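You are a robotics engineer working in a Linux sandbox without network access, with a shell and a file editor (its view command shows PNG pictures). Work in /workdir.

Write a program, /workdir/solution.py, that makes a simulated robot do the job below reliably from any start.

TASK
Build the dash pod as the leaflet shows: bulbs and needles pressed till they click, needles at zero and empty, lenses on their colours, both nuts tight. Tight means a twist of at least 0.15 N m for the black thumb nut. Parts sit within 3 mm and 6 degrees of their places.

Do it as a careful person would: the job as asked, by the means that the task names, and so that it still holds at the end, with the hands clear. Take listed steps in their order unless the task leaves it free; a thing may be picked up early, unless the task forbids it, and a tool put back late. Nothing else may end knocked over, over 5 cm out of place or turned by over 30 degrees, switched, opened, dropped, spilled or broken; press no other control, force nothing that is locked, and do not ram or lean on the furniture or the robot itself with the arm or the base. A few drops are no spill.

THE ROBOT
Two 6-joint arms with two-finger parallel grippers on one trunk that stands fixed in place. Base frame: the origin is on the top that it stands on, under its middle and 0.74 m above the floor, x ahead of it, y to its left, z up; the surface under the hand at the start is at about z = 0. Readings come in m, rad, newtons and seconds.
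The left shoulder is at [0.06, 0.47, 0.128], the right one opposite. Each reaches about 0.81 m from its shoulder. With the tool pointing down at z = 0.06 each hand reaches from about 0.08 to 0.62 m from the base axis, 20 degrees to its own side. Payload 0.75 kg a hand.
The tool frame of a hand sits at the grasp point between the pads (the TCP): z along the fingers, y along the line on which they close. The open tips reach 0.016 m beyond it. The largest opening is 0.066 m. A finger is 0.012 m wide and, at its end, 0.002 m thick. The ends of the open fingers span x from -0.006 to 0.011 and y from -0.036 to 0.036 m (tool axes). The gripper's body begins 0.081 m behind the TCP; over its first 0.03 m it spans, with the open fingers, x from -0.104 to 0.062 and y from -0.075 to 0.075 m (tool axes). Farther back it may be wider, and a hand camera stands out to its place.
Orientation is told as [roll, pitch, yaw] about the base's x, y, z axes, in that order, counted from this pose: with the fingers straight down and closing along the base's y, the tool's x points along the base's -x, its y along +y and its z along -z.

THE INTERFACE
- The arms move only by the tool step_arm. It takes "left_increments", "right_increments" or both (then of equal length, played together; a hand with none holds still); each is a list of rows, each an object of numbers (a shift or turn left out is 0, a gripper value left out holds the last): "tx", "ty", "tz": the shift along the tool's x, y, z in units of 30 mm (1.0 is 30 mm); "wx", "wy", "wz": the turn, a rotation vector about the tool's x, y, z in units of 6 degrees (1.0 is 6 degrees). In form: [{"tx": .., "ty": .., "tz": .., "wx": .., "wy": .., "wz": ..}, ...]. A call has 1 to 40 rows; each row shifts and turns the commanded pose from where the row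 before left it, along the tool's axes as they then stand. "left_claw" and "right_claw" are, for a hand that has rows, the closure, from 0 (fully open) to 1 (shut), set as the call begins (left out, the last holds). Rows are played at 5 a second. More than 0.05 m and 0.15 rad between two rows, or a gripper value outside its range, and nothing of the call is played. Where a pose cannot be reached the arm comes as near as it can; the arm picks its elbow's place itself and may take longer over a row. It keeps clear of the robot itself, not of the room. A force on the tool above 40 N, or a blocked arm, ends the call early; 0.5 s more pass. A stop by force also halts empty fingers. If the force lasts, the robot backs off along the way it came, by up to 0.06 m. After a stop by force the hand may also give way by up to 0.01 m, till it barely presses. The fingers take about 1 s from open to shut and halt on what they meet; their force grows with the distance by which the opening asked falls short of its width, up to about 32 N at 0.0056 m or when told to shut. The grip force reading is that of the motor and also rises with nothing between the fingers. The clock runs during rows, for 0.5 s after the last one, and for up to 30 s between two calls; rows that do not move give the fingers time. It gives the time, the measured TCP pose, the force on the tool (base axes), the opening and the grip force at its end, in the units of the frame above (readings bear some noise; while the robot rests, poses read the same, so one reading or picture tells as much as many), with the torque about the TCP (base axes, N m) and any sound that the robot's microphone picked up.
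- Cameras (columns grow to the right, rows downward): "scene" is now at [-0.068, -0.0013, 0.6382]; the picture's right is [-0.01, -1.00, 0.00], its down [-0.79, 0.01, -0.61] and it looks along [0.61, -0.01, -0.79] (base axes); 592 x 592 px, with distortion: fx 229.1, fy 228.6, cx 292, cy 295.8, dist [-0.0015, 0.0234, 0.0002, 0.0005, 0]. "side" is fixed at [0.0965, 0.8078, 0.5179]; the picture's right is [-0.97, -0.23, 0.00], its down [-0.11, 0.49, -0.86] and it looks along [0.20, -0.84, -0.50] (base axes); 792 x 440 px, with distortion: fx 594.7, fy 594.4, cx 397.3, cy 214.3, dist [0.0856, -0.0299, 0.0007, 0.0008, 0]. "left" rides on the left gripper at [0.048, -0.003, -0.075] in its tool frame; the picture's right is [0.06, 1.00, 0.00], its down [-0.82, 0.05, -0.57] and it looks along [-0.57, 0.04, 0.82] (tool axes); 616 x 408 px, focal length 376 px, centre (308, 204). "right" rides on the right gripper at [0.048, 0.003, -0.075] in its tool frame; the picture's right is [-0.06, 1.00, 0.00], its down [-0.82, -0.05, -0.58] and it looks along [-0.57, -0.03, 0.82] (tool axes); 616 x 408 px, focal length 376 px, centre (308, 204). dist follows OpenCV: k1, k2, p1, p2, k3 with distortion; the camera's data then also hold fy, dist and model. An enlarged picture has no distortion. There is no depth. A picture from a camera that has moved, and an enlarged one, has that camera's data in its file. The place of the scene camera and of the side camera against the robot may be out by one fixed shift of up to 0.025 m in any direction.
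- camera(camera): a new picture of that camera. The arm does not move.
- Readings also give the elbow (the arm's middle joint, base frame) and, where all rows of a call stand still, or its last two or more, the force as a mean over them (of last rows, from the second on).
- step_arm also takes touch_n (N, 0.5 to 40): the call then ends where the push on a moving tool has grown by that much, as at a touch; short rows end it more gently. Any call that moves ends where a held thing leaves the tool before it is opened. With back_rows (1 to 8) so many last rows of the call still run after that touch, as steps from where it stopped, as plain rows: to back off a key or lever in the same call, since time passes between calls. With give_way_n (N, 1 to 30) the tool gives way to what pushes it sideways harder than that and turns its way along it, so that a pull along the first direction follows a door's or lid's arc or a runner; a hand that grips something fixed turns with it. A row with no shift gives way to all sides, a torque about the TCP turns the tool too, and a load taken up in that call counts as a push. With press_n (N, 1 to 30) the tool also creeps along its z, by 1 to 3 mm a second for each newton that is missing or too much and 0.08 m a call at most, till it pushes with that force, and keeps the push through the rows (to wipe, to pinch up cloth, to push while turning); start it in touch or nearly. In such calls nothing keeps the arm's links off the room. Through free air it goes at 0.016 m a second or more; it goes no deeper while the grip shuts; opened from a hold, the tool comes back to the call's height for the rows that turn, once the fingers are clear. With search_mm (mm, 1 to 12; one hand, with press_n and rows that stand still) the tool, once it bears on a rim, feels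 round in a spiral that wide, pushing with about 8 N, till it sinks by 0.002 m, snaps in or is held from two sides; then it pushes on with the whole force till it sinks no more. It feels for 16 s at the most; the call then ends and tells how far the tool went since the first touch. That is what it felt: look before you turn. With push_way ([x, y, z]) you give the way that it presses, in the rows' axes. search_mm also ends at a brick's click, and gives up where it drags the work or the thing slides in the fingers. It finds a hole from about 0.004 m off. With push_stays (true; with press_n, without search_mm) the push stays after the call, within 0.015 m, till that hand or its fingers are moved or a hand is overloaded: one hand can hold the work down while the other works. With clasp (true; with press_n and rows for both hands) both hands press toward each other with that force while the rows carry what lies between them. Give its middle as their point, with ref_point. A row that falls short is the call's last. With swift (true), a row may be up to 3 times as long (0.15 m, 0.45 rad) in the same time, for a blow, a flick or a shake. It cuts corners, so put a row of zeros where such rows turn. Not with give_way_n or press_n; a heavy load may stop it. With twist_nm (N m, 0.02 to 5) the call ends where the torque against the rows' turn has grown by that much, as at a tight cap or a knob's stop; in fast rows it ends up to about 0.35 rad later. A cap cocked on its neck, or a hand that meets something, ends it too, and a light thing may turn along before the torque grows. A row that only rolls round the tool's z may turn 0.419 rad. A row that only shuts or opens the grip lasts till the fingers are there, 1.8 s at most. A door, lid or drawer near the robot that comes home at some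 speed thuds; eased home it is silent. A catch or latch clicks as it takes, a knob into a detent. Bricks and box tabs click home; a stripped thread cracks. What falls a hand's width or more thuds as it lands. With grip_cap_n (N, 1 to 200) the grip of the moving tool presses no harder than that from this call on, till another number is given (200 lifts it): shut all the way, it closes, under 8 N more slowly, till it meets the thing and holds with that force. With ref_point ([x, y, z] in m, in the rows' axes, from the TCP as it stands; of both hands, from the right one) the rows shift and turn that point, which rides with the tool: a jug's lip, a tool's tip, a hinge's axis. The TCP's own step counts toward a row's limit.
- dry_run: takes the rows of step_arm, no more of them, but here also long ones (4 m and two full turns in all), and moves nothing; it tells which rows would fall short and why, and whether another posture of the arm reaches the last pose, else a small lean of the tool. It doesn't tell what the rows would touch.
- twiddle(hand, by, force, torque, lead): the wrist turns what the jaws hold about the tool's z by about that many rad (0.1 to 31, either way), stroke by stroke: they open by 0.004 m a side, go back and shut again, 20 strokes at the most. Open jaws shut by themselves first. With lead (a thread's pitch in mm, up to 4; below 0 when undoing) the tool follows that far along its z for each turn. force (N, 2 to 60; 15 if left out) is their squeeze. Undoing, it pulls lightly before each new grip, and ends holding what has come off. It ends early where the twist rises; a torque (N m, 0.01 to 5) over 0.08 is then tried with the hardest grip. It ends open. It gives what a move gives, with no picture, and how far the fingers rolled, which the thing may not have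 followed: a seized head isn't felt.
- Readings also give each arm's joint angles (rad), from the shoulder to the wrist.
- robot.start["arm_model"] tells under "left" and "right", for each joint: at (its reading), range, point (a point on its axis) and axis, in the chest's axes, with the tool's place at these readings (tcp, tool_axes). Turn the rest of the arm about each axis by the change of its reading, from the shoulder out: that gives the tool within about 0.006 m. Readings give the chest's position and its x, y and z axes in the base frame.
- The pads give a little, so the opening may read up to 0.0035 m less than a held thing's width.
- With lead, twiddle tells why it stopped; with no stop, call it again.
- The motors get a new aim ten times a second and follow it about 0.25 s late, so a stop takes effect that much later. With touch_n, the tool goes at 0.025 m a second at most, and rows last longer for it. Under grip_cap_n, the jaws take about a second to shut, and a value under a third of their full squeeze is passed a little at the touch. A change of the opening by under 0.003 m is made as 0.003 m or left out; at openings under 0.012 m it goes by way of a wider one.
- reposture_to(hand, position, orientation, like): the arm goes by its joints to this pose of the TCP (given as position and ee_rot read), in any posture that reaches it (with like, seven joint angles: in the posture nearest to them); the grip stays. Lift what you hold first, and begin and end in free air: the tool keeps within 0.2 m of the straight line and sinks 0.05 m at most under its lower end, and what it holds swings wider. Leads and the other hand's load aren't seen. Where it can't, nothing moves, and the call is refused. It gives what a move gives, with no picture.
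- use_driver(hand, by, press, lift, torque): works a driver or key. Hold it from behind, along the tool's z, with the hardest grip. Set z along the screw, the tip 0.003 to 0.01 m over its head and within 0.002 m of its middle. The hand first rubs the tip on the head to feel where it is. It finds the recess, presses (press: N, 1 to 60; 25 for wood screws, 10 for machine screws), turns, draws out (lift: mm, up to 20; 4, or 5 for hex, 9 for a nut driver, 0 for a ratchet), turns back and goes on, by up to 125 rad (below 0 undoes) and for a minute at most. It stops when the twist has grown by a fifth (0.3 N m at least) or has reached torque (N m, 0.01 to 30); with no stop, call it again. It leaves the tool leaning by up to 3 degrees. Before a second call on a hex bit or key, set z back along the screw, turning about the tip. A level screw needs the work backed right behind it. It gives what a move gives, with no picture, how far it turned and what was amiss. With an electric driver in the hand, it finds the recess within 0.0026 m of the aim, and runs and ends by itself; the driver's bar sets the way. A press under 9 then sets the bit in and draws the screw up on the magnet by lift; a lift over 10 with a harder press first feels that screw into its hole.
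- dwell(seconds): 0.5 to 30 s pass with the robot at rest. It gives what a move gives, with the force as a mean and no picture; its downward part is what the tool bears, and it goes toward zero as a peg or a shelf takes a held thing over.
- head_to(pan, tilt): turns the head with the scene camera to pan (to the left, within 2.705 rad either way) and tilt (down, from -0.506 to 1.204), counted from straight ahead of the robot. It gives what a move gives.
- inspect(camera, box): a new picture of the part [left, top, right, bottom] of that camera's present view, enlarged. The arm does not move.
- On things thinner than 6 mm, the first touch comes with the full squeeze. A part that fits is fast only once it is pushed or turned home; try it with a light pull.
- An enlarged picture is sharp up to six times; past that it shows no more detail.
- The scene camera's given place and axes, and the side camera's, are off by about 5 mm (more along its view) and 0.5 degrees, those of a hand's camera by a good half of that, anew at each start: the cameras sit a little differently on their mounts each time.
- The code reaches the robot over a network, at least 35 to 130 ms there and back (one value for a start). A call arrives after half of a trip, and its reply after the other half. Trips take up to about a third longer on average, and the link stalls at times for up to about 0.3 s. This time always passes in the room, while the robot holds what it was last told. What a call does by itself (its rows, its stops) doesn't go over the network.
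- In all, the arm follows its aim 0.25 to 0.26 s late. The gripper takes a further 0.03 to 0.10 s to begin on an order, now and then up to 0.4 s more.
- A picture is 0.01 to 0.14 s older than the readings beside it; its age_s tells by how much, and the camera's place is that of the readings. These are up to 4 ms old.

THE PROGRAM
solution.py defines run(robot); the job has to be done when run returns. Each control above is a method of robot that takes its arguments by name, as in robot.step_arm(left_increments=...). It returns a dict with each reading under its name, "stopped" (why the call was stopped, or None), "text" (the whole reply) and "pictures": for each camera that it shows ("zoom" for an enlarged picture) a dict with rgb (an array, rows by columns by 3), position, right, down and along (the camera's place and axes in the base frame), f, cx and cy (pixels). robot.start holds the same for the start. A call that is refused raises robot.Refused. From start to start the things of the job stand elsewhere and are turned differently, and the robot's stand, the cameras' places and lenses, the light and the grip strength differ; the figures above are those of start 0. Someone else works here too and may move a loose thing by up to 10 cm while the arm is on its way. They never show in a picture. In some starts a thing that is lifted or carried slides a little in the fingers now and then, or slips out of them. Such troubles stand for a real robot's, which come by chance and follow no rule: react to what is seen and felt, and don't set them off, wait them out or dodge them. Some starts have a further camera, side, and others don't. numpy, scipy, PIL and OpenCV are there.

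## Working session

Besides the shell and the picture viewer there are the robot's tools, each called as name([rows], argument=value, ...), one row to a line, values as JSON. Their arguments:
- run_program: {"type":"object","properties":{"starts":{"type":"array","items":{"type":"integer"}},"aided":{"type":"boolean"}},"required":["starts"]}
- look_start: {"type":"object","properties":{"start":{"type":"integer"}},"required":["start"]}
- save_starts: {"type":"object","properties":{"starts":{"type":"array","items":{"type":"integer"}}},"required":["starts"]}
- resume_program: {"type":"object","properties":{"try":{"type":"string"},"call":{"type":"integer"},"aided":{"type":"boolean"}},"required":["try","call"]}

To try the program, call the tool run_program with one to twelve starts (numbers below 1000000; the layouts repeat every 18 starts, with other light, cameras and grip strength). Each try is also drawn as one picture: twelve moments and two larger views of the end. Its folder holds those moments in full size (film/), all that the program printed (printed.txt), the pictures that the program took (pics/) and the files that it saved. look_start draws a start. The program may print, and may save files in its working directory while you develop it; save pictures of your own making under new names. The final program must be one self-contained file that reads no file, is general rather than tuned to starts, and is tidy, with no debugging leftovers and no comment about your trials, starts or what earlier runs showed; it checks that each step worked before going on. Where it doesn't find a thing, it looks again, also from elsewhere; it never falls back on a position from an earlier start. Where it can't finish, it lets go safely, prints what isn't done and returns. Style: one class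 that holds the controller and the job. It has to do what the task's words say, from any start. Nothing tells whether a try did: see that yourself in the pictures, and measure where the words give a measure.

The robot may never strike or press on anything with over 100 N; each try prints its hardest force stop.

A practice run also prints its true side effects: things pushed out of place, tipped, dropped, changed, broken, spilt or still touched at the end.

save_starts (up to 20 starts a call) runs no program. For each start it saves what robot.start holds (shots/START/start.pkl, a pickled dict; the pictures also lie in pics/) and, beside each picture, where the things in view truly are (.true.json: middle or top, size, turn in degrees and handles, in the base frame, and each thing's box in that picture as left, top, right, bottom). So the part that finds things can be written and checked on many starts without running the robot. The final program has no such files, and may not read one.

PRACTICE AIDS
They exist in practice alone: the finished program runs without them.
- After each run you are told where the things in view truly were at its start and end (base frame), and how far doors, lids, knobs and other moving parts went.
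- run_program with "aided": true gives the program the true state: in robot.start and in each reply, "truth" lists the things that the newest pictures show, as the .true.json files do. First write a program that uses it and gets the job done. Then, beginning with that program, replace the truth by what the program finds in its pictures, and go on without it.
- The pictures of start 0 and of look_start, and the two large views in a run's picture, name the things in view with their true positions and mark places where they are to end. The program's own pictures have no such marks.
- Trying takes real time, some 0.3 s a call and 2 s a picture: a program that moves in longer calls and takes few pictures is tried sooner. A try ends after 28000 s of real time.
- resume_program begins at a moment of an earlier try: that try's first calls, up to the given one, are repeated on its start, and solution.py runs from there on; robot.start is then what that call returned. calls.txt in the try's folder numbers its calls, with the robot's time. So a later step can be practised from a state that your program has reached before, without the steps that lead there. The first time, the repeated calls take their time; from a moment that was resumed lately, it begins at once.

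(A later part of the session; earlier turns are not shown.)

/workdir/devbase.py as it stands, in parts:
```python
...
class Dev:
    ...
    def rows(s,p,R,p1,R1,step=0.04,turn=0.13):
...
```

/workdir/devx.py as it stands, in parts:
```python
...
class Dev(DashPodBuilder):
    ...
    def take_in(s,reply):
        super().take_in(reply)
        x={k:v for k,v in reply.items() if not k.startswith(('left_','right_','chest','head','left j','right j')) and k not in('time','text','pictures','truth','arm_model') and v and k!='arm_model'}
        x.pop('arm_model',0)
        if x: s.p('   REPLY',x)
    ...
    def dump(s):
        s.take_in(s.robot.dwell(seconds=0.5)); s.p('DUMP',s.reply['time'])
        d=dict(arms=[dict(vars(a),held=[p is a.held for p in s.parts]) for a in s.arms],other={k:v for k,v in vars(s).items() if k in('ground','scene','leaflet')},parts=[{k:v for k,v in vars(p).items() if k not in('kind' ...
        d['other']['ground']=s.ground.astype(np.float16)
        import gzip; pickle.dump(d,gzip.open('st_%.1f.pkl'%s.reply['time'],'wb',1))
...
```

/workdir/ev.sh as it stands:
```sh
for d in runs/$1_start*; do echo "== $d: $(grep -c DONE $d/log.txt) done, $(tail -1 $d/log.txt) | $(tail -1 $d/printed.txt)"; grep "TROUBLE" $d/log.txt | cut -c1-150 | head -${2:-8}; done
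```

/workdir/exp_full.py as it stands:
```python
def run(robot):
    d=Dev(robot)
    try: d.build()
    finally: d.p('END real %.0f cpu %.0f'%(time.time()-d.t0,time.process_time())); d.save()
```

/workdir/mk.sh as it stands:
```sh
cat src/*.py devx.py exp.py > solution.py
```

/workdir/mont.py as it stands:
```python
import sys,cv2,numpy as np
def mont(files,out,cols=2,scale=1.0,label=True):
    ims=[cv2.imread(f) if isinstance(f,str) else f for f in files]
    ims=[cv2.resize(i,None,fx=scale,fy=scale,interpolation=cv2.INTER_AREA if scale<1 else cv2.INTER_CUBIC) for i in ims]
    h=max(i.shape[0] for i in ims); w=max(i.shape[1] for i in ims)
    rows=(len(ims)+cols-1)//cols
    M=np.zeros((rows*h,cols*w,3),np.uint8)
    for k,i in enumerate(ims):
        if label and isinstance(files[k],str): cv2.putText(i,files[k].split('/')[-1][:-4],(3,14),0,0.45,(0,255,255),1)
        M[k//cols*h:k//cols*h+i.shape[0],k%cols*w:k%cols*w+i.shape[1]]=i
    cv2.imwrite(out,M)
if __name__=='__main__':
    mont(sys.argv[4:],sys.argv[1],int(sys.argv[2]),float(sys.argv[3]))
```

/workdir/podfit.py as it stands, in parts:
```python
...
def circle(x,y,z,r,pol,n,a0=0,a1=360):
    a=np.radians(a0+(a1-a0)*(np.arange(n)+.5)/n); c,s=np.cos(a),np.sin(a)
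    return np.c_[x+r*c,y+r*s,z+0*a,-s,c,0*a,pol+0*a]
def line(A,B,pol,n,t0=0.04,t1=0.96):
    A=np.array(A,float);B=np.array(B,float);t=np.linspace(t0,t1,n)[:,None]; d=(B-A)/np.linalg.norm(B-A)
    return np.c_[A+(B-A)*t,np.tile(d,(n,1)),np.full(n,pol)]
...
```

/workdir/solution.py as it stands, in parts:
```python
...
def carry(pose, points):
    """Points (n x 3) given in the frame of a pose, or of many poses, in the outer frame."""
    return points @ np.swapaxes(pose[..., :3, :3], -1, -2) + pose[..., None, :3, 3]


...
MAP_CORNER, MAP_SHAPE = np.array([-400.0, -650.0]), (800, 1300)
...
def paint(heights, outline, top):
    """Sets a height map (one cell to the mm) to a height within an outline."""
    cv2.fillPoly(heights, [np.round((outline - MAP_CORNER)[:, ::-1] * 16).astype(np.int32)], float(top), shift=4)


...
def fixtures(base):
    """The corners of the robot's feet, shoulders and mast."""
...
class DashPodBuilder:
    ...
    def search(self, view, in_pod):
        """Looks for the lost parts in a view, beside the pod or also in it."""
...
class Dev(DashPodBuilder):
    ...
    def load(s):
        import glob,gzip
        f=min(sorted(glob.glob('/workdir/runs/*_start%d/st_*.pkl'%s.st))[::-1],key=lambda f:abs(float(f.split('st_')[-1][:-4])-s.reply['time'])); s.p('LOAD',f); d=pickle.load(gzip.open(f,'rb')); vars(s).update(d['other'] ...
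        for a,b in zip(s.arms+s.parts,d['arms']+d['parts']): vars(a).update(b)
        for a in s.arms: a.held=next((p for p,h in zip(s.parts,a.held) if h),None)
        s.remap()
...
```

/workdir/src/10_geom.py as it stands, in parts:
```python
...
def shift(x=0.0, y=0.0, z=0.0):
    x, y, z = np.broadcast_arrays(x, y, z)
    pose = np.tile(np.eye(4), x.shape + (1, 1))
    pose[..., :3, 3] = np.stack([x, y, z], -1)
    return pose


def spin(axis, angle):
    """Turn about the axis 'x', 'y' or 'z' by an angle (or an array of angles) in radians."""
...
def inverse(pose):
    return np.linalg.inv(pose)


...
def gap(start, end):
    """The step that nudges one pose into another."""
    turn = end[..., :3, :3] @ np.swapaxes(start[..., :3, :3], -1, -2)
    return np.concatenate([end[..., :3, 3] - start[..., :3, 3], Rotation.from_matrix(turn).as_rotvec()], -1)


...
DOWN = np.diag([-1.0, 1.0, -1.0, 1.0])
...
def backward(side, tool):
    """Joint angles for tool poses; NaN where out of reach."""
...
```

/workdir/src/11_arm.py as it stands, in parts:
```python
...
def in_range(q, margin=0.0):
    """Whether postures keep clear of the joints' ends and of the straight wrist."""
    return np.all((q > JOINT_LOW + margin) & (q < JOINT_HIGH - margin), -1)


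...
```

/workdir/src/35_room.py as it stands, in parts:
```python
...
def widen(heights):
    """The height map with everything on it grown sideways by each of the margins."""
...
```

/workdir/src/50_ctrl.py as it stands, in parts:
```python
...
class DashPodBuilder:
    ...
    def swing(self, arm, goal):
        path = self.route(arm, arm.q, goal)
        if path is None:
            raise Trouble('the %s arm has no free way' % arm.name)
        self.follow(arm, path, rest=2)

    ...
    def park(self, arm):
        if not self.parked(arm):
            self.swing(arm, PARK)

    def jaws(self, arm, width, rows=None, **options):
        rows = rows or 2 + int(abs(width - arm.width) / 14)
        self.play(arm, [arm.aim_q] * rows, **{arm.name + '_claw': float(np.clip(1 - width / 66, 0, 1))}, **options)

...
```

```bash
cd /workdir && sh ev.sh 029 12; grep -h "DONE" runs/029_start64/log.txt; grep -c BAD runs/029*/log.txt
```

```text
== runs/029_start56: 16 done, 1415 END real 2116 cpu 51 rss 275 | The dash pod is built.
== runs/029_start57: 3 done, 644 END real 1042 cpu 194 rss 326 | Not done: bulb, bulb, orange lens, red lens, blue lens, green lens, fuel gauge, speedometer, short needle, long needle, cover, nut, nut
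134 TROUBLE the bulb is not where it was
166 TROUBLE the bulb is not where it was
202 TROUBLE the bulb is not where it was
235 TROUBLE the bulb is not where it was
264 TROUBLE the bulb is not where it was
292 TROUBLE the bulb is not where it was
324 TROUBLE the bulb is not where it was
399 TROUBLE the bulb is not in its seat
644 TROUBLE no grasp was found for the bulb
644 TROUBLE no grasp was found for the bulb
644 TROUBLE no grasp was found for the bulb
644 TROUBLE no grasp was found for the bulb
== runs/029_start64: 16 done, 2062 END real 2854 cpu 99 rss 313 | The dash pod is built.
275 TROUBLE the left arm was stopped: out of reach
310 TROUBLE the left arm was stopped: stopped in row 5 (left hand): the force on the tool passed its limit at 51 N (the readings are from after the st
346 TROUBLE the left arm was stopped: stopped in row 3 (left hand): the force on the tool passed its limit at 43 N (the readings are from after the st
1249 TROUBLE no way was found to bring the long needle to its seat
1444 TROUBLE no way was found to bring the long needle to its seat
1505 TROUBLE the long needle sits askew in the hand
== runs/029_start66: 16 done, 1541 END real 2253 cpu 55 rss 325 | The dash pod is built.
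335 TROUBLE the left arm was stopped: stopped in row 7 (left hand): the force on the tool passed its limit at 40 N (the readings are from after the st
== runs/029_start67: 16 done, 1654 END real 2358 cpu 73 rss 337 | The dash pod is built.
704 TROUBLE the green lens is not where it was
1024 TROUBLE the right arm was stopped: out of reach
1046 TROUBLE the right arm was stopped: out of reach
1069 TROUBLE the right arm was stopped: out of reach
1092 TROUBLE the right arm was stopped: out of reach
1398 TROUBLE the nut is not where it was
170 DONE bulb [-0.09  0.01  0.42  0.13  0.31  0.29] real 172 cpu 14
263 DONE bulb [-0.06  0.04  0.31  0.03 -1.06  0.88] real 277 cpu 16
460 DONE bulb [ 0.07  0.07  0.15 -0.1  -0.31 -0.65] real 519 cpu 40
573 DONE bulb [ 0.03 -0.05  0.11 -0.36  0.34  0.43] real 644 cpu 43
682 DONE bulb [-0.01 -0.05  0.1  -0.41  0.04 -0.93] real 772 cpu 46
735 DONE orange lens [ 0.11  0.37 -0.01 -0.13 -0.74  0.32] real 840 cpu 47
781 DONE red lens [ 0.09 -0.23  0.19  0.31  0.09  0.04] real 899 cpu 49
836 DONE blue lens [-0.13  0.42  0.09  0.02 -0.01  0.3 ] real 964 cpu 50
886 DONE green lens [-0.26  0.05  0.44  0.05 -0.15 -0.17] real 1028 cpu 51
947 DONE fuel gauge [-0.31 -0.59  0.75  0.29  0.69 -0.92] real 1108 cpu 53
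1001 DONE speedometer [ 0.    0.53  0.64 -0.39  0.55 -0.21] real 1168 cpu 54
1080 DONE short needle [ 0.21  0.29  0.46  0.99 -0.47  3.58] real 1282 cpu 57
1581 DONE long needle [-0.21  0.06  0.23 -0.74 -0.05  2.39] real 1883 cpu 81
1631 DONE cover [-0.51 -0.77  0.23 -0.01  0.   -0.06] real 1947 cpu 87
1869 DONE nut [-0.8   0.42 -0.49 -0.09 -0.15  0.  ] real 2423 cpu 94
2062 DONE nut [-0.76  0.01 -0.41 -0.02 -0.1  -0.02] real 2854 cpu 99
runs/029_start56/log.txt:1
runs/029_start57/log.txt:20
runs/029_start64/log.txt:16
runs/029_start66/log.txt:1
runs/029_start67/log.txt:1
```

```bash
cd /workdir && sed -n '/===== short needle/,$p' runs/029_start64/log.txt | grep -v "look\|settle\|twist\|found\|stroke" | cut -c1-175 | awk 'NR<22 || (NR>40)' | sed -n '1,22p;100,175p'
```

```text
1001 ===== short needle
1001 grasp short needle right lean 0 cost 3.8 
1003    REPLY {'stops so far': '2, the hardest at 51 N'}
1007    REPLY {'stops so far': '2, the hardest at 51 N'}
1007 refit #146 short needle share 0.70  [112, 148] moved [ 0.5  0.  -0.1  1.3 -0.2  0.4] at [ -80.8 -181.8   12.3] err [-1.3  1.4  0.2] tilt 1/0 yaw -159/41.0
1009    REPLY {'stops so far': '2, the hardest at 51 N'}
1011    REPLY {'stops so far': '2, the hardest at 51 N'}
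1011 refit #147 short needle share 0.69  [10, 148] moved [ 0.1  0.  -0.1  0.4 -0.1  0.2] at [ -80.8 -181.7   12.2] err [-1.2  1.4  0.1] tilt 1/0 yaw -159/41.0
1013    REPLY {'stops so far': '2, the hardest at 51 N'}
1015    REPLY {'stops so far': '2, the hardest at 51 N'}
1016    REPLY {'stops so far': '2, the hardest at 51 N'}
1016 closed [-0.15  0.41 -0.58 -0.2   0.17  0.08] w 12.0 F [-1.83 -1.92  3.23]
1018    REPLY {'stops so far': '2, the hardest at 51 N'}
1018 grip #148 short needle share 0.66  [7, 86] moved [ 0.1  0.1 -0.5  0.2 -0.3  0.2] at [ -81.  -181.4   42.9] err [-0.5  1.7 -0.2] tilt 2/0 yaw -158/41.0
1024    REPLY {'stops so far': '2, the hardest at 51 N'}
1024 grip #149 short needle share 0.47  [7, 85] moved [-0.1 -0.1 -0.1  0.1  0.   0.4] at [ 30.6 -49.1  75.6] err [ 3.2  0.4 -0.5] tilt 0/1 yaw 71/-70.0 BAD
1026    REPLY {'stops so far': '2, the hardest at 51 N'}
1026 grip #150 short needle share 0.61  [3, 88] moved [-0.1  0.3  0.7 -0.6  0.2  1.6] at [ 31.2 -48.2  64.1] err [2.7 0.3 0. ] tilt 1/1 yaw 72/-70.0 BAD
1028    REPLY {'stops so far': '2, the hardest at 51 N'}
1030    REPLY {'stops so far': '2, the hardest at 51 N'}
1032    REPLY {'stops so far': '2, the hardest at 51 N'}
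1062    REPLY {'stops so far': '2, the hardest at 51 N'}
1174    REPLY {'stops so far': '2, the hardest at 51 N'}
1176    REPLY {'stops so far': '2, the hardest at 51 N'}
1176 refit #165 long needle share 0.70  [0, 163] moved [ 0.2  0.2 -0.   1.5 -0.5 -0.2] at [-101.4    9.4   21.5] err [-1.  -0.3 -0.1] tilt 177/180 yaw -164/61.0
1178    REPLY {'stops so far': '2, the hardest at 51 N'}
1180    REPLY {'stops so far': '2, the hardest at 51 N'}
1182    REPLY {'stops so far': '2, the hardest at 51 N'}
1182 closed [-0.27  1.28  0.32  0.12 -0.09  0.66] w 12.0 F [-0.12  1.26  3.61]
1184    REPLY {'stops so far': '2, the hardest at 51 N'}
1184 grip #166 long needle share 0.74  [0, 121] moved [-0.5 -0.3  0.2  0.3 -0.6  1.3] at [-102.3   10.8   52.5] err [-1.8 -0.2 -0.1] tilt 178/180 yaw -163/62.0
1184 station [-103.79  -25.95   22.01] [ 0.  0. -1.] False
1187    REPLY {'stops so far': '2, the hardest at 51 N'}
1189    REPLY {'stops so far': '2, the hardest at 51 N'}
1190    REPLY {'stops so far': '2, the hardest at 51 N'}
1192    REPLY {'stops so far': '2, the hardest at 51 N'}
1193    REPLY {'stops so far': '2, the hardest at 51 N'}
1195    REPLY {'stops so far': '2, the hardest at 51 N'}
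1196    REPLY {'stops so far': '2, the hardest at 51 N'}
1196 grasp long needle right lean 142 cost -57.5 
1198    REPLY {'stops so far': '2, the hardest at 51 N'}
1199    REPLY {'stops so far': '2, the hardest at 51 N'}
1199 refit #167 long needle share 0.84  [0, 116] moved [-0.1 -0.  -0.6 -0.8  0.  -0.3] at [-104.3  -25.5   21.5] err [-1.8 -0.2 -0.6] tilt 179/180 yaw 166/31.0
1201    REPLY {'stops so far': '2, the hardest at 51 N'}
1203    REPLY {'stops so far': '2, the hardest at 51 N'}
1203 refit #168 long needle share 0.76  [0, 185] moved [ 1.3 -0.4  0.   1.5  1.6 -0.1] at [-102.9  -26.    21.2] err [-0.5 -0.6 -0.6] tilt 179/180 yaw 166/31.0
1205    REPLY {'stops so far': '2, the hardest at 51 N'}
1206    REPLY {'stops so far': '2, the hardest at 51 N'}
1206 closed [-0.33  0.28  0.66 -0.19 -0.31  0.26] w 12.0 F [-0.15  1.02  4.61]
1208    REPLY {'stops so far': '2, the hardest at 51 N'}
1208 grip #169 long needle share 0.76  [0, 142] moved [-0.4  0.   0.4  0.4  0.1 -0.1] at [-102.9  -25.4   51. ] err [-0.5 -0.1  0.2] tilt 179/180 yaw 166/32.0
1208 station [-92.17 -22.79  22.03] [-0.    0.01 -1.  ] False
1211    REPLY {'stops so far': '2, the hardest at 51 N'}
1213    REPLY {'stops so far': '2, the hardest at 51 N'}
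1215    REPLY {'stops so far': '2, the hardest at 51 N'}
1216    REPLY {'stops so far': '2, the hardest at 51 N'}
1217    REPLY {'stops so far': '2, the hardest at 51 N'}
1219    REPLY {'stops so far': '2, the hardest at 51 N'}
1220    REPLY {'stops so far': '2, the hardest at 51 N'}
1220 grasp long needle right lean 142 cost -57.6 
1222    REPLY {'stops so far': '2, the hardest at 51 N'}
1223    REPLY {'stops so far': '2, the hardest at 51 N'}
1223 refit #170 long needle share 0.80  [0, 128] moved [-0.1 -0.  -0.2 -2.8  2.4  0.3] at [-93.7 -22.8  21.2] err [-1.7  0.3 -0.3] tilt 176/180 yaw -176/49.0
1225    REPLY {'stops so far': '2, the hardest at 51 N'}
1227    REPLY {'stops so far': '2, the hardest at 51 N'}
1227 refit #171 long needle share 0.76  [0, 183] moved [ 0.4 -0.2  0.1  1.1 -0.8 -0.3] at [-93.4 -23.2  21.4] err [-1.2  0.1 -0.2] tilt 178/180 yaw -177/49.0
1229    REPLY {'stops so far': '2, the hardest at 51 N'}
1231    REPLY {'stops so far': '2, the hardest at 51 N'}
1233    REPLY {'stops so far': '2, the hardest at 51 N'}
1235    REPLY {'stops so far': '2, the hardest at 51 N'}
1235 closed [-0.45  0.73  0.68 -0.05 -0.43  0.66] w 12.0 F [-0.38  3.03  5.53]
1236    REPLY {'stops so far': '2, the hardest at 51 N'}
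1236 grip #172 long needle share 0.80  [0, 142] moved [-0.3 -0.2  0.3  0.3 -0.6  0.6] at [-93.5 -22.4  52.6] err [-1.4 -0.2 -0.2] tilt 178/179 yaw -176/49.0
1236 station [-89.03 -41.99  22.02] [ 0.  0. -1.] False
1239    REPLY {'stops so far': '2, the hardest at 51 N'}
1241    REPLY {'stops so far': '2, the hardest at 51 N'}
1243    REPLY {'stops so far': '2, the hardest at 51 N'}
1244    REPLY {'stops so far': '2, the hardest at 51 N'}
1245    REPLY {'stops so far': '2, the hardest at 51 N'}
1247    REPLY {'stops so far': '2, the hardest at 51 N'}
1249    REPLY {'stops so far': '2, the hardest at 51 N'}
1250    REPLY {'stops so far': '2, the hardest at 51 N'}
1253    REPLY {'stops so far': '2, the hardest at 51 N'}
1259    REPLY {'stops so far': '2, the hardest at 51 N'}
1259 seat #173 long needle share 0.20 ['-1.00'] [178] moved [ 0.4 -0.   1.5 -0.6 -0.7  6.8] at [27.2 26.8 51.7] err [116.5  72.9  39.5] tilt 1/180 yaw 142/32.0 BAD
1259 ===== long needle
1259 grasp long needle right lean 142 cost 42.4 
1263    REPLY {'stops so far': '2, the hardest at 51 N'}
1269    REPLY {'stops so far': '2, the hardest at 51 N'}
1269 refit #178 long needle share 0.86  [0, 125] moved [-0.2 -0.  -0.5  0.4 -0.5  0.2] at [-90.2 -41.9  21.9] err [-2.6  0.3 -0.2] tilt 179/180 yaw 167/32.0 BAD
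1270    REPLY {'stops so far': '2, the hardest at 51 N'}
1272    REPLY {'stops so far': '2, the hardest at 51 N'}
1272 refit #179 long needle share 0.75  [0, 184] moved [ 1.1 -0.3  0.1 -1.   2.3 -0.3] at [-88.9 -42.1  21.7] err [-1.6 -0.  -0.1] tilt 178/180 yaw 167/32.0
1274    REPLY {'stops so far': '2, the hardest at 51 N'}
1276    REPLY {'stops so far': '2, the hardest at 51 N'}
1278    REPLY {'stops so far': '2, the hardest at 51 N'}
1278 closed [ 0.03  0.17  0.33 -0.02 -0.18  0.22] w 12.2 F [-0.53 -2.06  4.1 ]
1280    REPLY {'stops so far': '2, the hardest at 51 N'}
```

```bash
cd /workdir && cat > lg.sh <<'EOF'
# usage: lg.sh run start t0 t1 [extra filter]
awk -v a=$3 -v b=$4 '$1>=a && $1<=b' runs/$1_start$2/log.txt | grep -v "stops so far\|joints allow" | grep -v "${5:-look\|settle\|twist\|found\|stroke}" | sed 's/  */ /g; s/\[ /[/g; s/ \]/]/g' | cut -c1-170
EOF
sed -i "s/        x.pop('arm_model',0)/        x={k:v for k,v in x.items() if k not in('arm_model','stops so far') and 'joints allow' not in k}/" devx.py
sh lg.sh 029 64 1026 1081; sh lg.sh 029 64 1440 1635
```

```text
1026 grip #150 short needle share 0.61 [3, 88] moved [-0.1 0.3 0.7 -0.6 0.2 1.6] at [31.2 -48.2 64.1] err [2.7 0.3 0.] tilt 1/1 yaw 72/-70.0 BAD
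1034 peck [0.17 -0.1 -1.75 0.1 -0.2 -0.23] [1.27 -1.02 0.76] [0. 0. 0.] [-3.1 -2.7 3.4]
1037 pushed 3 [-0.15 0.84 1.49 0. 0.09 0.23] w 11.8 F [0.5 -0.1 8.9]
1038 pushed 7 [-0.11 0.29 0.54 -0.08 0.14 0.19] w 11.8 F [0.8 1.3 13.2]
1049 seat #151 short needle share 0.79 ['0.38'] [150, 148] moved [-0.7 0.5 0.3 -0.6 0.2 15.9] at [32.6 -49.9 50.3] err [0.9 -0.1 0.3] tilt 1/0 yaw 86/-74.0
1049 grasp short needle right lean 0 cost -96.0 
1056 refit #152 short needle share 0.80 [149, 133] moved [0. 0.1 0. 1.3 -0.2 0.3] at [32.7 -49.6 50.2] err [1. 0.1 0.3] tilt 1/0 yaw 86/-74.0
1060 refit #153 short needle share 0.80 [18, 132] moved [-0.1 0.1 -0.1 0.6 0. -0.3] at [32.6 -49.4 50.1] err [0.9 0.2 0.2] tilt 1/0 yaw 86/-74.0
1065 closed [-0.1 0.31 0.4 -0.05 0.15 0.29] w 11.6 F [-2.22 -2.46 2.69]
1080 seat #154 short needle share 0.67 ['0.33'] [147, 133] moved [0.2 0.3 0.5 1. -0.5 3.6] at [32.5 -49.7 50.4] err [1.8 0.7 0.5] tilt 1/0 yaw 74/-75.0
1080 DONE short needle [0.21 0.29 0.46 0.99 -0.47 3.58] real 1282 cpu 57
1080 ===== long needle
1080 grasp long needle right lean 142 cost 43.4 
1454 seat #196 long needle share 0.19 ['-1.00'] [178] moved [0.4 -0. 1.5 -0.6 -0.6 6.7] at [27.2 26.8 51.7] err [124.5 31.9 39.5] tilt 1/180 yaw 142/59.0 BAD
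1454 ===== long needle
1454 grasp long needle right lean -142 cost 43.1 
1467 refit #201 long needle share 0.74 [0, 124] moved [0.1 0.3 0.2 1.5 -2.2 -0.2] at [-97.1 3.2 22.9] err [-1.3 -0.1 0.5] tilt 177/180 yaw -166/59.0
1470 refit #202 long needle share 0.74 [0, 146] moved [1.1 0.4 -0.1 3.9 -2.5 1.] at [-96.3 3.4 23.3] err [-0.2 0.3 0.4] tilt 173/180 yaw -165/59.0
1474 closed [-1.33 0.21 -0.33 -0.24 -0.06 0.64] w 12.0 F [-0.27 0.99 3.87]
1476 grip #203 long needle share 0.66 [0, 108] moved [-0.6 -0. -1.5 -2.6 9.1 0.4] at [-97. 4.6 50.] err [-0.8 0.1 -1.4] tilt 175/177 yaw -164/60.0
1476 station [-96.14 -246.57 18.5] [0.66 -0.75 0.] True
1492 tumble lean -52 cost 22.9
1504 closed [-0.26 -0.07 -0.64 -0. 0.6 0.11] w 11.6 F [-2.06 -0.59 4.02]
1505 grip #204 long needle share 0.31 [109, 128] moved [-2. 2.2 0.9 -2.5 -1.4 0.3] at [-97.5 -243.8 49.5] err [2.7 1.9 2.5] tilt 88/87 yaw 121/-128.0 BAD
1505 TROUBLE the long needle sits askew in the hand
1509 station [-108.75 -10.64 15.34] [0. -0. 1.] False
1531 seat #205 long needle share 0.19 ['-1.00'] [178] moved [0.4 -0. 1.5 -0.6 -0.7 6.7] at [27.2 26.8 51.7] err [136.5 47.9 39.5] tilt 1/0 yaw 142/-13.0 BAD
1531 ===== long needle
1531 grasp long needle left lean 0 cost 4.5 
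1542 refit #210 long needle share 0.59 [139, 178] moved [0.1 -0.8 -0.2 0.2 -1.2 4.4] at [-109.6 -10.8 12.4] err [-2.5 4.5 0.1] tilt 2/0 yaw 178/-13.0 BAD
1546 refit #211 long needle share 0.48 [37, 198] moved [0.1 -0.2 -0.3 0.4 0.6 0.] at [-109.6 -10.9 12.] err [-2.4 4.3 -0.2] tilt 1/0 yaw 178/-13.0 BAD
1552 closed [0.73 0.78 0.03 0.37 -0.19 -0.07] w 12.0 F [0.5 -0.67 3.7]
1554 grip #212 long needle share 0.36 [32, 119] moved [0.3 -0.1 -0.3 0.1 -0.4 1.] at [-109.5 -8.8 40.9] err [-2.3 4.4 -0.3] tilt 2/0 yaw 179/-14.0 BAD
1558 grip #213 long needle share 0.38 [73, 117] moved [-0.2 0.3 0.8 0.1 0.3 -1.3] at [27.4 25.8 78.6] err [0.7 4.8 0.7] tilt 1/2 yaw 134/-57.0 BAD
1560 grip #214 long needle share 0.35 [70, 117] moved [-0.1 -0.1 0.1 -0.3 -0.2 0.5] at [27.3 25.5 66.7] err [0.4 5.4 0.6] tilt 0/1 yaw 135/-57.0 BAD
1564 peck [-0.19 -0.05 -2.12 -0.05 -0.03 0.16] [0. 0. 0.] [0. 0. 0.] [1.8 -1.8 3.8]
1567 pushed 3 [0.32 0.08 1.93 0.07 -0.05 -0.12] w 12.0 F [0.8 -0.9 6.9]
1568 pushed 7 [0.31 0.08 1.61 0.05 -0.06 -0.12] w 12.0 F [0.7 -1.6 14.]
1570 pushed 11 [0.37 0.33 0.95 0.13 -0. -0.11] w 12.0 F [1.7 -1.3 18.3]
1581 seat #215 long needle share 0.53 ['0.30'] [178, 178] moved [-0.2 0.1 0.2 -0.7 -0.1 2.4] at [26.1 26.3 50.3] err [0.9 5. 0.2] tilt 1/0 yaw 137/-57.0 BAD
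1581 DONE long needle [-0.21 0.06 0.23 -0.74 -0.05 2.39] real 1883 cpu 81
1581 ===== cover
1581 grasp cover right lean -20 cost 3.7 
1588 refit #216 cover share 0.51 [508, 90] moved [-0.1 -0.2 0. 0. -0. -0.4] at [49.5 -238.1 11.9] err [-0.3 -0.2 -0.3] tilt 0/0 yaw -0/-90.0
1592 refit #217 cover share 0.50 [482, 76] moved [0.3 0. -0.1 0. -0. 0.3] at [49.8 -238.2 11.8] err [-0. -0.2 -0.5] tilt 0/0 yaw -0/-90.0
1599 closed [-0.5 0.9 -0.06 0.02 0.52 0.21] w 5.3 F [-0.65 -0.03 2.96]
1601 grip #218 cover share 0.54 [477, 35] moved [0.1 0.3 0.4 0.1 -0.5 -0.3] at [47.9 -236.8 42.7] err [-0.8 0.2 0.4] tilt 1/1 yaw 0/-90.0
1605 grip #219 cover share 0.51 [499, 33] moved [-0. -0.1 -0.7 -0. -0.8 -0.] at [-1.8 2.4 97.7] err [-0.9 -0.4 0.6] tilt 0/0 yaw 1/-89.0
1608 grip #220 cover share 0.54 [499, 33] moved [0. 0.1 -0.5 0. -0.8 -0.1] at [-0.4 0. 85.7] err [-0.4 0.2 0.5] tilt 0/1 yaw 0/-90.0
1615 peck [-0.1 0.38 -31.01 0.68 -0.19 -0.3] [0.29 0.38 -0.02] [0. 0. 0.] [1.4 1.5 2.7]
1620 pushed 3 [-0.1 -0.79 1.22 -0.29 0.15 0.07] w 5.3 F [-2.3 -3.5 5.8]
1631 seat #221 cover share 0.51 ['0.47'] [503, 70] moved [-0.5 -0.8 0.2 -0. 0. -0.1] at [-0.5 -0.8 38.2] err [-0.5 0.2 0.1] tilt 0/0 yaw -0/-90.0
1631 DONE cover [-0.51 -0.77 0.23 -0.01 0. -0.06] real 1947 cpu 87
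1631 ===== nut
1631 grasp nut right lean 0 cost 21.3 
```

```bash
cd /workdir && python mont.py tmp/m.png 3 1 runs/029_start64/ov/{148,150,151,154,203,204,210,211,212,214,215,153}.jpg
```

```text
(no output)
```

View /workdir/tmp/m.png

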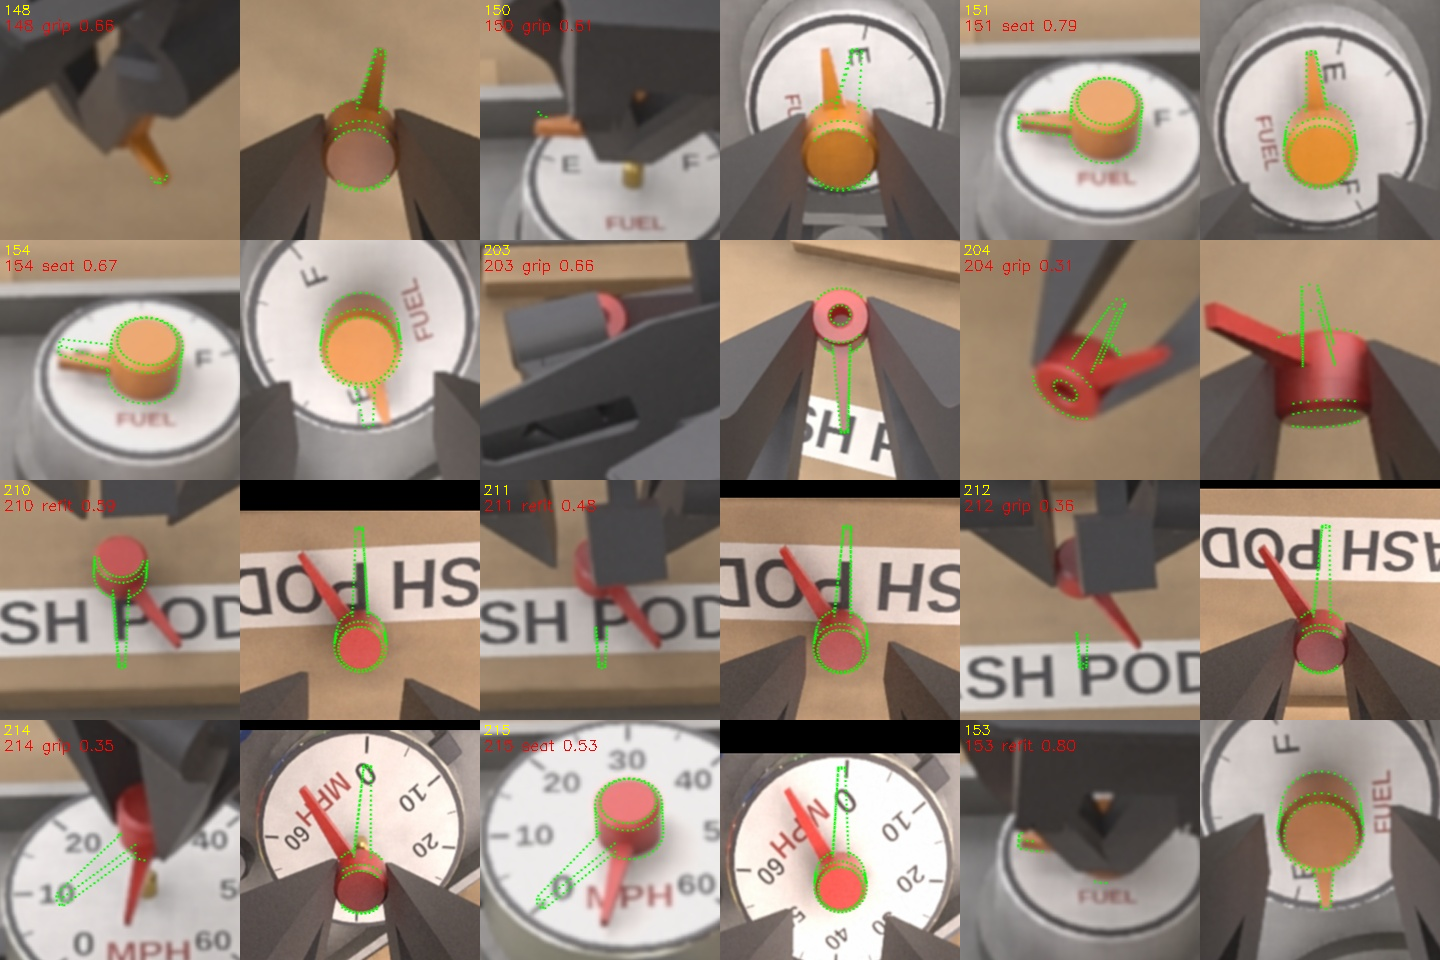

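```bash
cd /workdir && sh lg.sh 029 64 263 400 'look\|found' | cut -c1-260; echo; sh lg.sh 029 66 315 372 'look\|found'; echo; grep -h "out of reach" runs/029*/log.txt | grep REPLY | cut -c1-300
```

```text
263 seat #30 bulb share 0.77 ['0.72'] [106, 97] moved [-0.1 0. 0.3 0. -1.1 0.9] at [6.2 -16.9 27.3] err [-0.1 0. 0.5] tilt 1/0 yaw 1/152.0
263 DONE bulb [-0.06 0.04 0.31 0.03 -1.06 0.88] real 277 cpu 16
263 ===== bulb
263 grasp bulb left lean 70 cost 43.0 
269 refit #31 bulb share 0.71 [212, 138] moved [-0.1 -0.1 0. -1.1 -0.4 -0.3] at [-149.5 320.4 6.2] err [-0.6 -0.4 0.1] tilt 90/90 yaw 103/24.0
272 refit #32 bulb share 0.63 [133, 127] moved [0.3 0.1 -0.2 0.3 0.1 -1.2] at [-149.5 320.5 5.9] err [-0.3 -0.3 -0.1] tilt 90/90 yaw 28/24.0
274 REPLY {'left hand out of reach, approached as far as the arm can': "row 3 (row 3: the arm would meet the robot's body; short by 0.003 m and 0.0 rad)"}
275 TROUBLE the left arm was stopped: out of reach
284 ===== bulb
284 grasp bulb left lean 70 cost 43.0 
296 refit #47 bulb share 0.65 [212, 138] moved [0.2 -0. -0. -1. -0.3 -0.8] at [-149.4 320.5 6.1] err [-0.4 -0.4 0.1] tilt 90/90 yaw 34/24.0
300 refit #48 bulb share 0.62 [134, 127] moved [-0.1 0.1 -0.2 -0.3 -0.5 0.1] at [-149.4 320.6 6.] err [-0.5 -0.3 -0.2] tilt 91/90 yaw 137/24.0
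302 settle [-0.42 -0.23 -5.78] [0. 0. 0.] [0.3 -0.4 5.]
304 settle [0.23 -0.31 -5.88] [-0.25 -0.14 -1.5] [0.4 0.1 4.3]
306 settle [0.12 -0.37 -6.41] [-0.11 -0.32 -3.] [-0.2 1.2 4.5]
308 settle [0.17 0.2 -5.97] [-0.04 -0.55 -4.5] [0.3 0.3 5.1]
310 TROUBLE the left arm was stopped: stopped in row 5 (left hand): the force on the tool passed its limit at 51 N (the readings are from after the stop); the commanded p
319 ===== bulb
319 grasp bulb left lean 70 cost 43.0 
332 refit #63 bulb share 0.70 [215, 138] moved [0.2 -0. 0.1 -0.4 -0.8 -1.2] at [-150.6 316.9 6.1] err [0.2 -0. 0.2] tilt 90/90 yaw -131/-155.0
336 refit #64 bulb share 0.60 [136, 126] moved [0. -0. -0.1 -0.8 0.9 0.3] at [-150.5 316.9 6.1] err [0.3 -0.1 0.] tilt 90/90 yaw 36/-155.0
338 settle [-1.14 0.15 -4.59] [0. 0. 0.] [-0.1 -0.2 4.4]
340 settle [-0.36 -0.11 -5.4] [-0.68 0.09 -1.5] [0.5 1.3 3.8]
342 settle [0.31 -0.3 -4.49] [-0.9 0.02 -3.] [-0.4 0.4 3.6]
344 settle [0.83 0.13 -4.78] [-0.72 -0.15 -4.5] [0.5 0.3 4.]
346 TROUBLE the left arm was stopped: stopped in row 3 (left hand): the force on the tool passed its limit at 43 N (the readings are from after the stop); the commanded p
355 ===== bulb
355 grasp bulb left lean 70 cost 44.7 
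367 refit #79 bulb share 0.69 [214, 138] moved [0.2 0. 0.2 -0.3 0. -0.2] at [-148.1 315.5 6.2] err [-0. -0.8 0.3] tilt 90/90 yaw -41/-151.0
370 refit #80 bulb share 0.59 [117, 126] moved [0.1 -0.3 -0.3 0.3 -1.6 -0.2] at [-148. 315.2 6.] err [0.1 -1.1 -0.] tilt 90/90 yaw -157/-151.0
373 settle [-0.31 0.28 -0.3] [0. 0. 0.] [1. 0.1 4.5]
375 closed [0.7 -0.83 0.18 0. 0.02 0.3] w 10.3 F [2.17 -0.13 4.82]
376 grip #81 bulb share 0.62 [70, 73] moved [0.1 -0.2 -0.2 0.3 0.2 -0.1] at [-147. 315.5 35.7] err [-0. -0.9 -0.2] tilt 90/90 yaw -141/-151.0
376 station [71.79 246.56 17.85] [0.19 0.98 0.] True
388 tumble lean 38 cost 6.5
392 refit #82 bulb share 0.71 [146, 100] moved [-0.1 -0.4 -0.2 0. -0.2 0.1] at [71.7 246.6 17.9] err [-0. -0.4 -0.1] tilt 90/90 yaw -162/169.0
393 settle [-0.89 -0.62 0.07] [0. 0. 0.] [-2.9 -0.3 4.2]
395 closed [0.9 0.6 -0.04 0.19 -0.06 0.52] w 10.3 F [0.13 0.34 4.07]
397 grip #83 bulb share 0.71 [119, 41] moved [-0. 0.2 0.1 0.6 0.1 0.] at [73. 247.3 47.5] err [0.1 -0.7 -0.3] tilt 89/90 yaw -104/171.0

315 closed [-0.01 -0.64 -0.06 0.06 -0.16 -0.41] w 10.2 F [-0.61 -0.09 4.32]
317 grip #33 bulb share 0.97 [0, 39] moved [-0.5 0.2 0.3 0.1 0.6 -0.1] at [-60.1 154. 47.8] err [-0.9 0.1 0.] tilt 89/90 yaw -27/75.0
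324 grip #34 bulb share 0.73 [0, 64] moved [-2. -0. -0.9 0.1 25.2 -0.9] at [-35.3 -16.4 55.3] err [-2. -0.5 -0.7] tilt 25/1 yaw 179/-165.0
327 grip #35 bulb share 0.44 [27, 60] moved [-1.2 -0.1 0.7 0.2 2.5 -0.1] at [-30.9 -19.5 52.2] err [-3.5 0.4 -0.6] tilt 2/25 yaw 179/-164.0 BAD
329 settle [5.72 7.75 -21.41] [0. 0. 0.] [-4.8 18.8 29.4]
331 settle [5.88 8.79 -21.59] [1.5 1.5 -1.5] [-4.8 15.3 31.]
333 settle [5.96 9.27 -22.39] [3. 3. -3.] [-6.9 8.4 33.1]
335 TROUBLE the left arm was stopped: stopped in row 7 (left hand): the force on the tool passed its limit at 40 N (the readings are from after the stop); the commanded p
338 ===== bulb
338 station [-90.6 82.05 18.86] [-1. -0.01 -0.] True
354 tumble lean 38 cost 5.2
358 refit #36 bulb share 0.66 [0, 88] moved [-4.6 0. -3.6 -1. 9.5 2.2] at [-96.3 81.2 16.7] err [-0.3 -0.2 0.8] tilt 80/90 yaw 7/91.0
361 settle [-1.19 -0.36 -0.22] [0. 0. 0.] [-3. 0. 10.]
363 settle [1.08 0.55 -0.29] [-0.71 -0.22 -0.13] [-1.1 3.6 8.6]
365 closed [-0.94 0.07 0.18 -0.34 -0.45 -0.36] w 10.2 F [-0.83 0.65 7.46]
367 grip #37 bulb share 0.81 [0, 40] moved [0.2 -0.1 0.3 0.2 7. -0.1] at [-96.2 82. 44.5] err [-0.9 -0.4 1.] tilt 74/90 yaw 4/92.0

274    REPLY {'left hand out of reach, approached as far as the arm can': "row 3 (row 3: the arm would meet the robot's body; short by 0.003 m and 0.0 rad)"}
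1023    REPLY {'right hand out of reach, approached as far as the arm can': "row 5 (row 5: the arm would meet the robot's body; short by 0.004 m and 0.0 rad)"}
1046    REPLY {'right hand out of reach, approached as far as the arm can': "row 5 (row 5: the arm would meet the robot's body; short by 0.004 m and 0.0 rad)"}
1068    REPLY {'right hand out of reach, approached as far as the arm can': "row 5 (row 5: the arm would meet the robot's body; short by 0.004 m and 0.0 rad)"}
1091    REPLY {'right hand out of reach, approached as far as the arm can': "row 5 (row 5: the arm would meet the robot's body; short by 0.004 m and 0.0 rad)"}
```

```bash
cd /workdir && awk -F'[ ,]+' '1' runs/029_start64/calls.txt | sed -n '196,262p' | grep -v inspect | cut -c1-200 | tail -32; ls runs/029_start64/film runs/029_start64/pics | head -30; sh lg.sh 029 67 1000 1130 'look\|found' | head -24
```

```text
214 345.8 s step_arm
215 347.3 s step_arm
216 350.4 s step_arm
217 354.8 s step_arm
228 362.6 s step_arm
229 367.0 s step_arm
231 367.2 s camera
232 368.7 s step_arm
233 370.4 s step_arm
235 370.6 s camera
236 372.9 s step_arm
237 374.6 s step_arm
238 376.4 s step_arm
240 376.6 s camera
241 380.2 s step_arm
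242 380.3 s camera
243 382.1 s step_arm
244 383.7 s step_arm
245 385.1 s step_arm
246 386.3 s step_arm
247 387.9 s step_arm
248 389.1 s step_arm
249 391.6 s step_arm
251 391.8 s camera
252 393.4 s step_arm
253 395.2 s step_arm
254 397.0 s step_arm
256 397.2 s camera
257 403.5 s step_arm
259 403.7 s camera
260 405.4 s step_arm
262 405.5 s camera
runs/029_start64/film:
00_0s.png
01_54s.png
02_103s.png
03_179s.png
04_296s.png
05_460s.png
06_745s.png
07_934s.png
08_1151s.png
09_1418s.png
10_1745s.png
11_2062s.png

runs/029_start64/pics:
000_left.json
000_left.png
000_right.json
000_right.png
000_scene.json
000_scene.png
000_side.json
000_side.png
004_scene.json
004_scene.png
005_zoom.json
005_zoom.png
006_zoom.json
006_zoom.png
007_zoom.json
1000 pushed 3 [-0.06 -0.16 0.72 -0.21 0.24 0.03] w 5.3 F [0.8 1.3 4.7]
1011 seat #123 cover share 0.56 ['0.46'] [495, 148] moved [-0.6 -0.3 0.2 -0. -0. -0.] at [-0.6 -0.3 38.2] err [-0.6 -0.3 0.] tilt 0/0 yaw -0/-90.0
1011 DONE cover [-0.63 -0.34 0.17 -0. -0.01 -0.01] real 1224 cpu 47
1011 ===== nut
1011 grasp nut right lean 52 cost 23.0 
1020 refit #124 nut share 0.52 [0, 93] moved [0.7 0.4 0.5 0.1 -0.4 2.4] at [-150.3 -264.4 12.3] err [0.8 0.6 0.2] tilt 91/90 yaw -171/96.0
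1023 REPLY {'right hand out of reach, approached as far as the arm can': "row 5 (row 5: the arm would meet the robot's body; short by 0.004 m and 0.0 rad)"}
1024 TROUBLE the right arm was stopped: out of reach
1034 ===== nut
1034 grasp nut right lean 52 cost 23.0 
1042 refit #127 nut share 0.42 [0, 119] moved [0.8 0.4 0.5 0. -0.4 1.5] at [-150.1 -264.7 12.2] err [1. 0.4 0.2] tilt 91/90 yaw -174/96.0
1046 REPLY {'right hand out of reach, approached as far as the arm can': "row 5 (row 5: the arm would meet the robot's body; short by 0.004 m and 0.0 rad)"}
1046 TROUBLE the right arm was stopped: out of reach
1056 ===== nut
1056 grasp nut right lean 52 cost 23.4 
1064 refit #130 nut share 0.49 [0, 110] moved [1.1 0.4 0.3 -0.1 0. 0.4] at [-149.7 -264.7 12.1] err [1.4 0.5 0.] tilt 91/90 yaw -179/96.0
1068 REPLY {'right hand out of reach, approached as far as the arm can': "row 5 (row 5: the arm would meet the robot's body; short by 0.004 m and 0.0 rad)"}
1069 TROUBLE the right arm was stopped: out of reach
1078 ===== nut
1078 grasp nut right lean 52 cost 24.2 
1087 refit #133 nut share 0.44 [0, 115] moved [0.6 0.6 0.5 0.1 -0.5 1.7] at [-150.2 -264.4 12.3] err [0.8 0.6 0.2] tilt 91/90 yaw -171/96.0
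1091 REPLY {'right hand out of reach, approached as far as the arm can': "row 5 (row 5: the arm would meet the robot's body; short by 0.004 m and 0.0 rad)"}
1092 TROUBLE the right arm was stopped: out of reach
1101 ===== nut
```

View /workdir/runs/029_start64/film/04_296s.png

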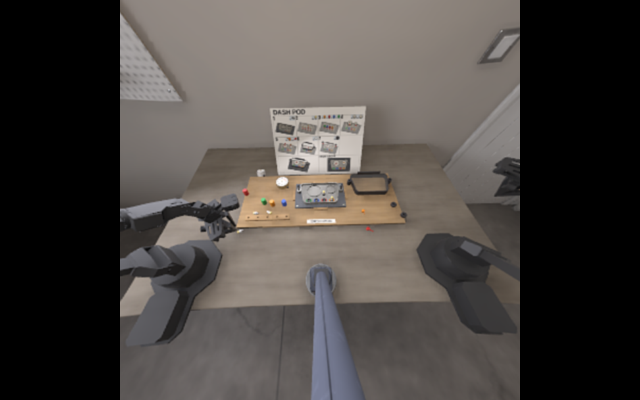

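```bash
cd /workdir && cp exp.py exp_full.py && cat > exp.py <<'EOF'
def run(robot):
    d=Dev(robot); arm=d.arms[0]; arm.base=np.eye(4); d.heights=d.ground=0*d.heights; d.grown=widen(d.heights)
    d.arms[1].base=np.eye(4)
    d.park(d.arms[1])
    d.swing(arm,backward(1,shift(260,230,150)@DOWN))
    rng=np.random.default_rng(0); out=[]
    while len(out)<900:
        if len(out)==600: d.jaws(arm,17)
        x,y,z=rng.uniform((60,-60,15),(300,520,50)); t=shift(x,y,z)@spin('z',rng.uniform(-2.8,2.8))@spin('y',rng.uniform(-.9,.68))@DOWN
        q=backward(1,t)
        if not in_range(q,.05): continue
        if min(np.hypot(x-60,y-470)-130,np.hypot(x,y))>170: continue
        a=arm.aim; mid=shift(z=110)@t; rows=[]
        if not in_range(backward(1,mid),0): continue
        for b in(mid,t):
            st=gap(np.eye(4),inverse(a)@b); a=b
            rows.append(dict(zip(('tx','ty','tz','wx','wy','wz'),np.r_[st[:3]/30,st[3:]/np.radians(6)].tolist())))
        try: r=robot.dry_run(left_increments=rows)
        except robot.Refused as e: print('ref',e); continue
        out.append((t,q,arm.width,r['text']))
        if len(out)<8: print(r['text'])
    pickle.dump(out,open('guard.pkl','wb'))
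EOF
sh mk.sh
```

```text
(no output)
```

run_program(starts=[64])

```text
start 64: the program ran to its end; ended at 79 s after 903 calls; force stops 0; side effects: none; picture: runs/030_start64/film.png
truly, at the start (base frame, m): green lamp lens middle [0.326, 0.24, 0.027], turned -112.0 degrees; blue lamp lens middle [0.315, 0.15, 0.027], turned -90.0 degrees; red lamp lens middle [0.38, 0.332, 0.027], turned 27.0 degrees; orange lamp lens middle [0.315, 0.202, 0.027], turned -90.0 degrees; speedometer middle [0.43, 0.166, 0.027], turned 51.0 degrees; fuel gauge middle [0.508, 0.283, 0.021], turned -131.0 degrees; dash pod cover middle [0.411, -0.248, 0.034], turned -90.0 degrees; dash bulb middle [0.196, 0.322, 0.006], turned 24.0 degrees; dash bulb middle [0.271, 0.269, 0.018], turned 1.0 degrees; dash bulb middle [0.273, 0.212, 0.018], turned -23.0 degrees; dash bulb middle [0.218, 0.176, 0.018], turned 77.0 degrees; dash bulb middle [0.225, 0.125, 0.018], turned 6.0 degrees; long needle middle [0.186, -0.208, 0.005], turned 97.0 degrees; short needle middle [0.266, -0.195, 0.017], turned 41.0 degrees; black thumb nut middle [0.242, -0.357, 0.019], turned -1.0 degrees; black thumb nut middle [0.295, -0.33, 0.019], turned -48.0 degrees
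truly, at the end (base frame, m): green lamp lens middle [0.326, 0.24, 0.027], turned -112.0 degrees; blue lamp lens middle [0.315, 0.15, 0.027], turned -90.0 degrees; red lamp lens middle [0.38, 0.332, 0.027], turned 27.0 degrees; orange lamp lens middle [0.315, 0.202, 0.027], turned -90.0 degrees; speedometer middle [0.43, 0.166, 0.027], turned 51.0 degrees; fuel gauge middle [0.508, 0.283, 0.021], turned -131.0 degrees; dash pod cover middle [0.411, -0.248, 0.034], turned -90.0 degrees; dash bulb middle [0.196, 0.322, 0.006], turned 24.0 degrees; dash bulb middle [0.271, 0.269, 0.018], turned 1.0 degrees; dash bulb middle [0.273, 0.212, 0.018], turned -23.0 degrees; dash bulb middle [0.218, 0.176, 0.018], turned 77.0 degrees; dash bulb middle [0.225, 0.125, 0.018], turned 6.0 degrees; long needle middle [0.186, -0.208, 0.005], turned 97.0 degrees; short needle middle [0.266, -0.195, 0.017], turned 41.0 degrees; black thumb nut middle [0.242, -0.357, 0.019], turned -1.0 degrees; black thumb nut middle [0.295, -0.33, 0.019], turned -48.0 degrees
every row is in reach
left hand would fall short: row 1, 2 (row 1: the arm would meet the robot's body; short by 0.017 m and 0.07 rad; no clear posture reaches the last pose from here)
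left hand would fall short: row 2 (row 2: the arm would meet the robot's body; short by 0.023 m and 0.0 rad; no clear posture reaches the last pose from here)
left hand would fall short: row 2 (row 2: the arm would meet the robot's body; short by 0.058 m and 0.0 rad; no clear posture reaches the last pose from here)
left hand would fall short: row 1, 2 (row 1: joint 6 at its end (1 is at the shoulder); short by 0.027 m and 0.506 rad; another posture of the arm reaches the last pose)
every row is in reach
left hand would fall short: row 2 (row 2: the arm would meet the robot's body; short by 0.022 m and 0.0 rad; no clear posture reaches the last pose from here; it does with the tool turned by [-0.209, 0.14, 0.017] rad about the base axes)
```

```bash
cd /workdir && cat > t2.py <<'EOF'
import pickle,re,numpy as np
from solution import *
D=pickle.load(open('runs/030_start64/guard.pkl','rb'))
T=[];Y=[];W=[];Q=[]
for t,q,w,txt in D:
    if txt.startswith('every'): y=0
    elif "row 2 (row 2: the arm would meet" in txt: y=float(re.search(r'short by ([\d.]+) m',txt).group(1))*1e3
    else: continue
    T.append(t);Y.append(y);W.append(w);Q.append(q)
T,Y,W,Q=map(np.array,(T,Y,W,Q)); print(len(T),(Y>0).sum(), np.sort(Y[Y>0])[:10])
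# at contact the tool is Y higher
C=shift(z=Y)@T
base=np.eye(4)
H=np.zeros(MAP_SHAPE,np.float32)
for c in fixtures(base): paint(H,cv2.convexHull(np.float32(c[:,:2]))[:,0],c[:,2].max())
G=widen(H)
im=np.full((700,500,3),255,np.uint8)
for c in fixtures(base): cv2.polylines(im,[cv2.convexHull(np.int32(c[:,:2]+(100,100)))],True,(0,0,0))
for t,y in zip(C,Y):
    p=t[:2,3]+100; b=carry(t,np.array([[0,0,-100.]]))[0,:2]+100
    if y>0: cv2.line(im,p.astype(int).tolist(),b.astype(int).tolist(),(0,0,255)); cv2.circle(im,p.astype(int).tolist(),2,(0,0,255),-1)
    else: cv2.circle(im,p.astype(int).tolist(),2,(0,160,0),-1)
cv2.imwrite('tmp/m.png',cv2.resize(im,None,fx=1.4,fy=1.4))
pickle.dump((C,Y,W,Q),open('tmp/guard.pkl','wb'))
EOF
python t2.py
```

```text
772 233 [3. 3. 5. 5. 6. 6. 6. 6. 6. 6.]
```

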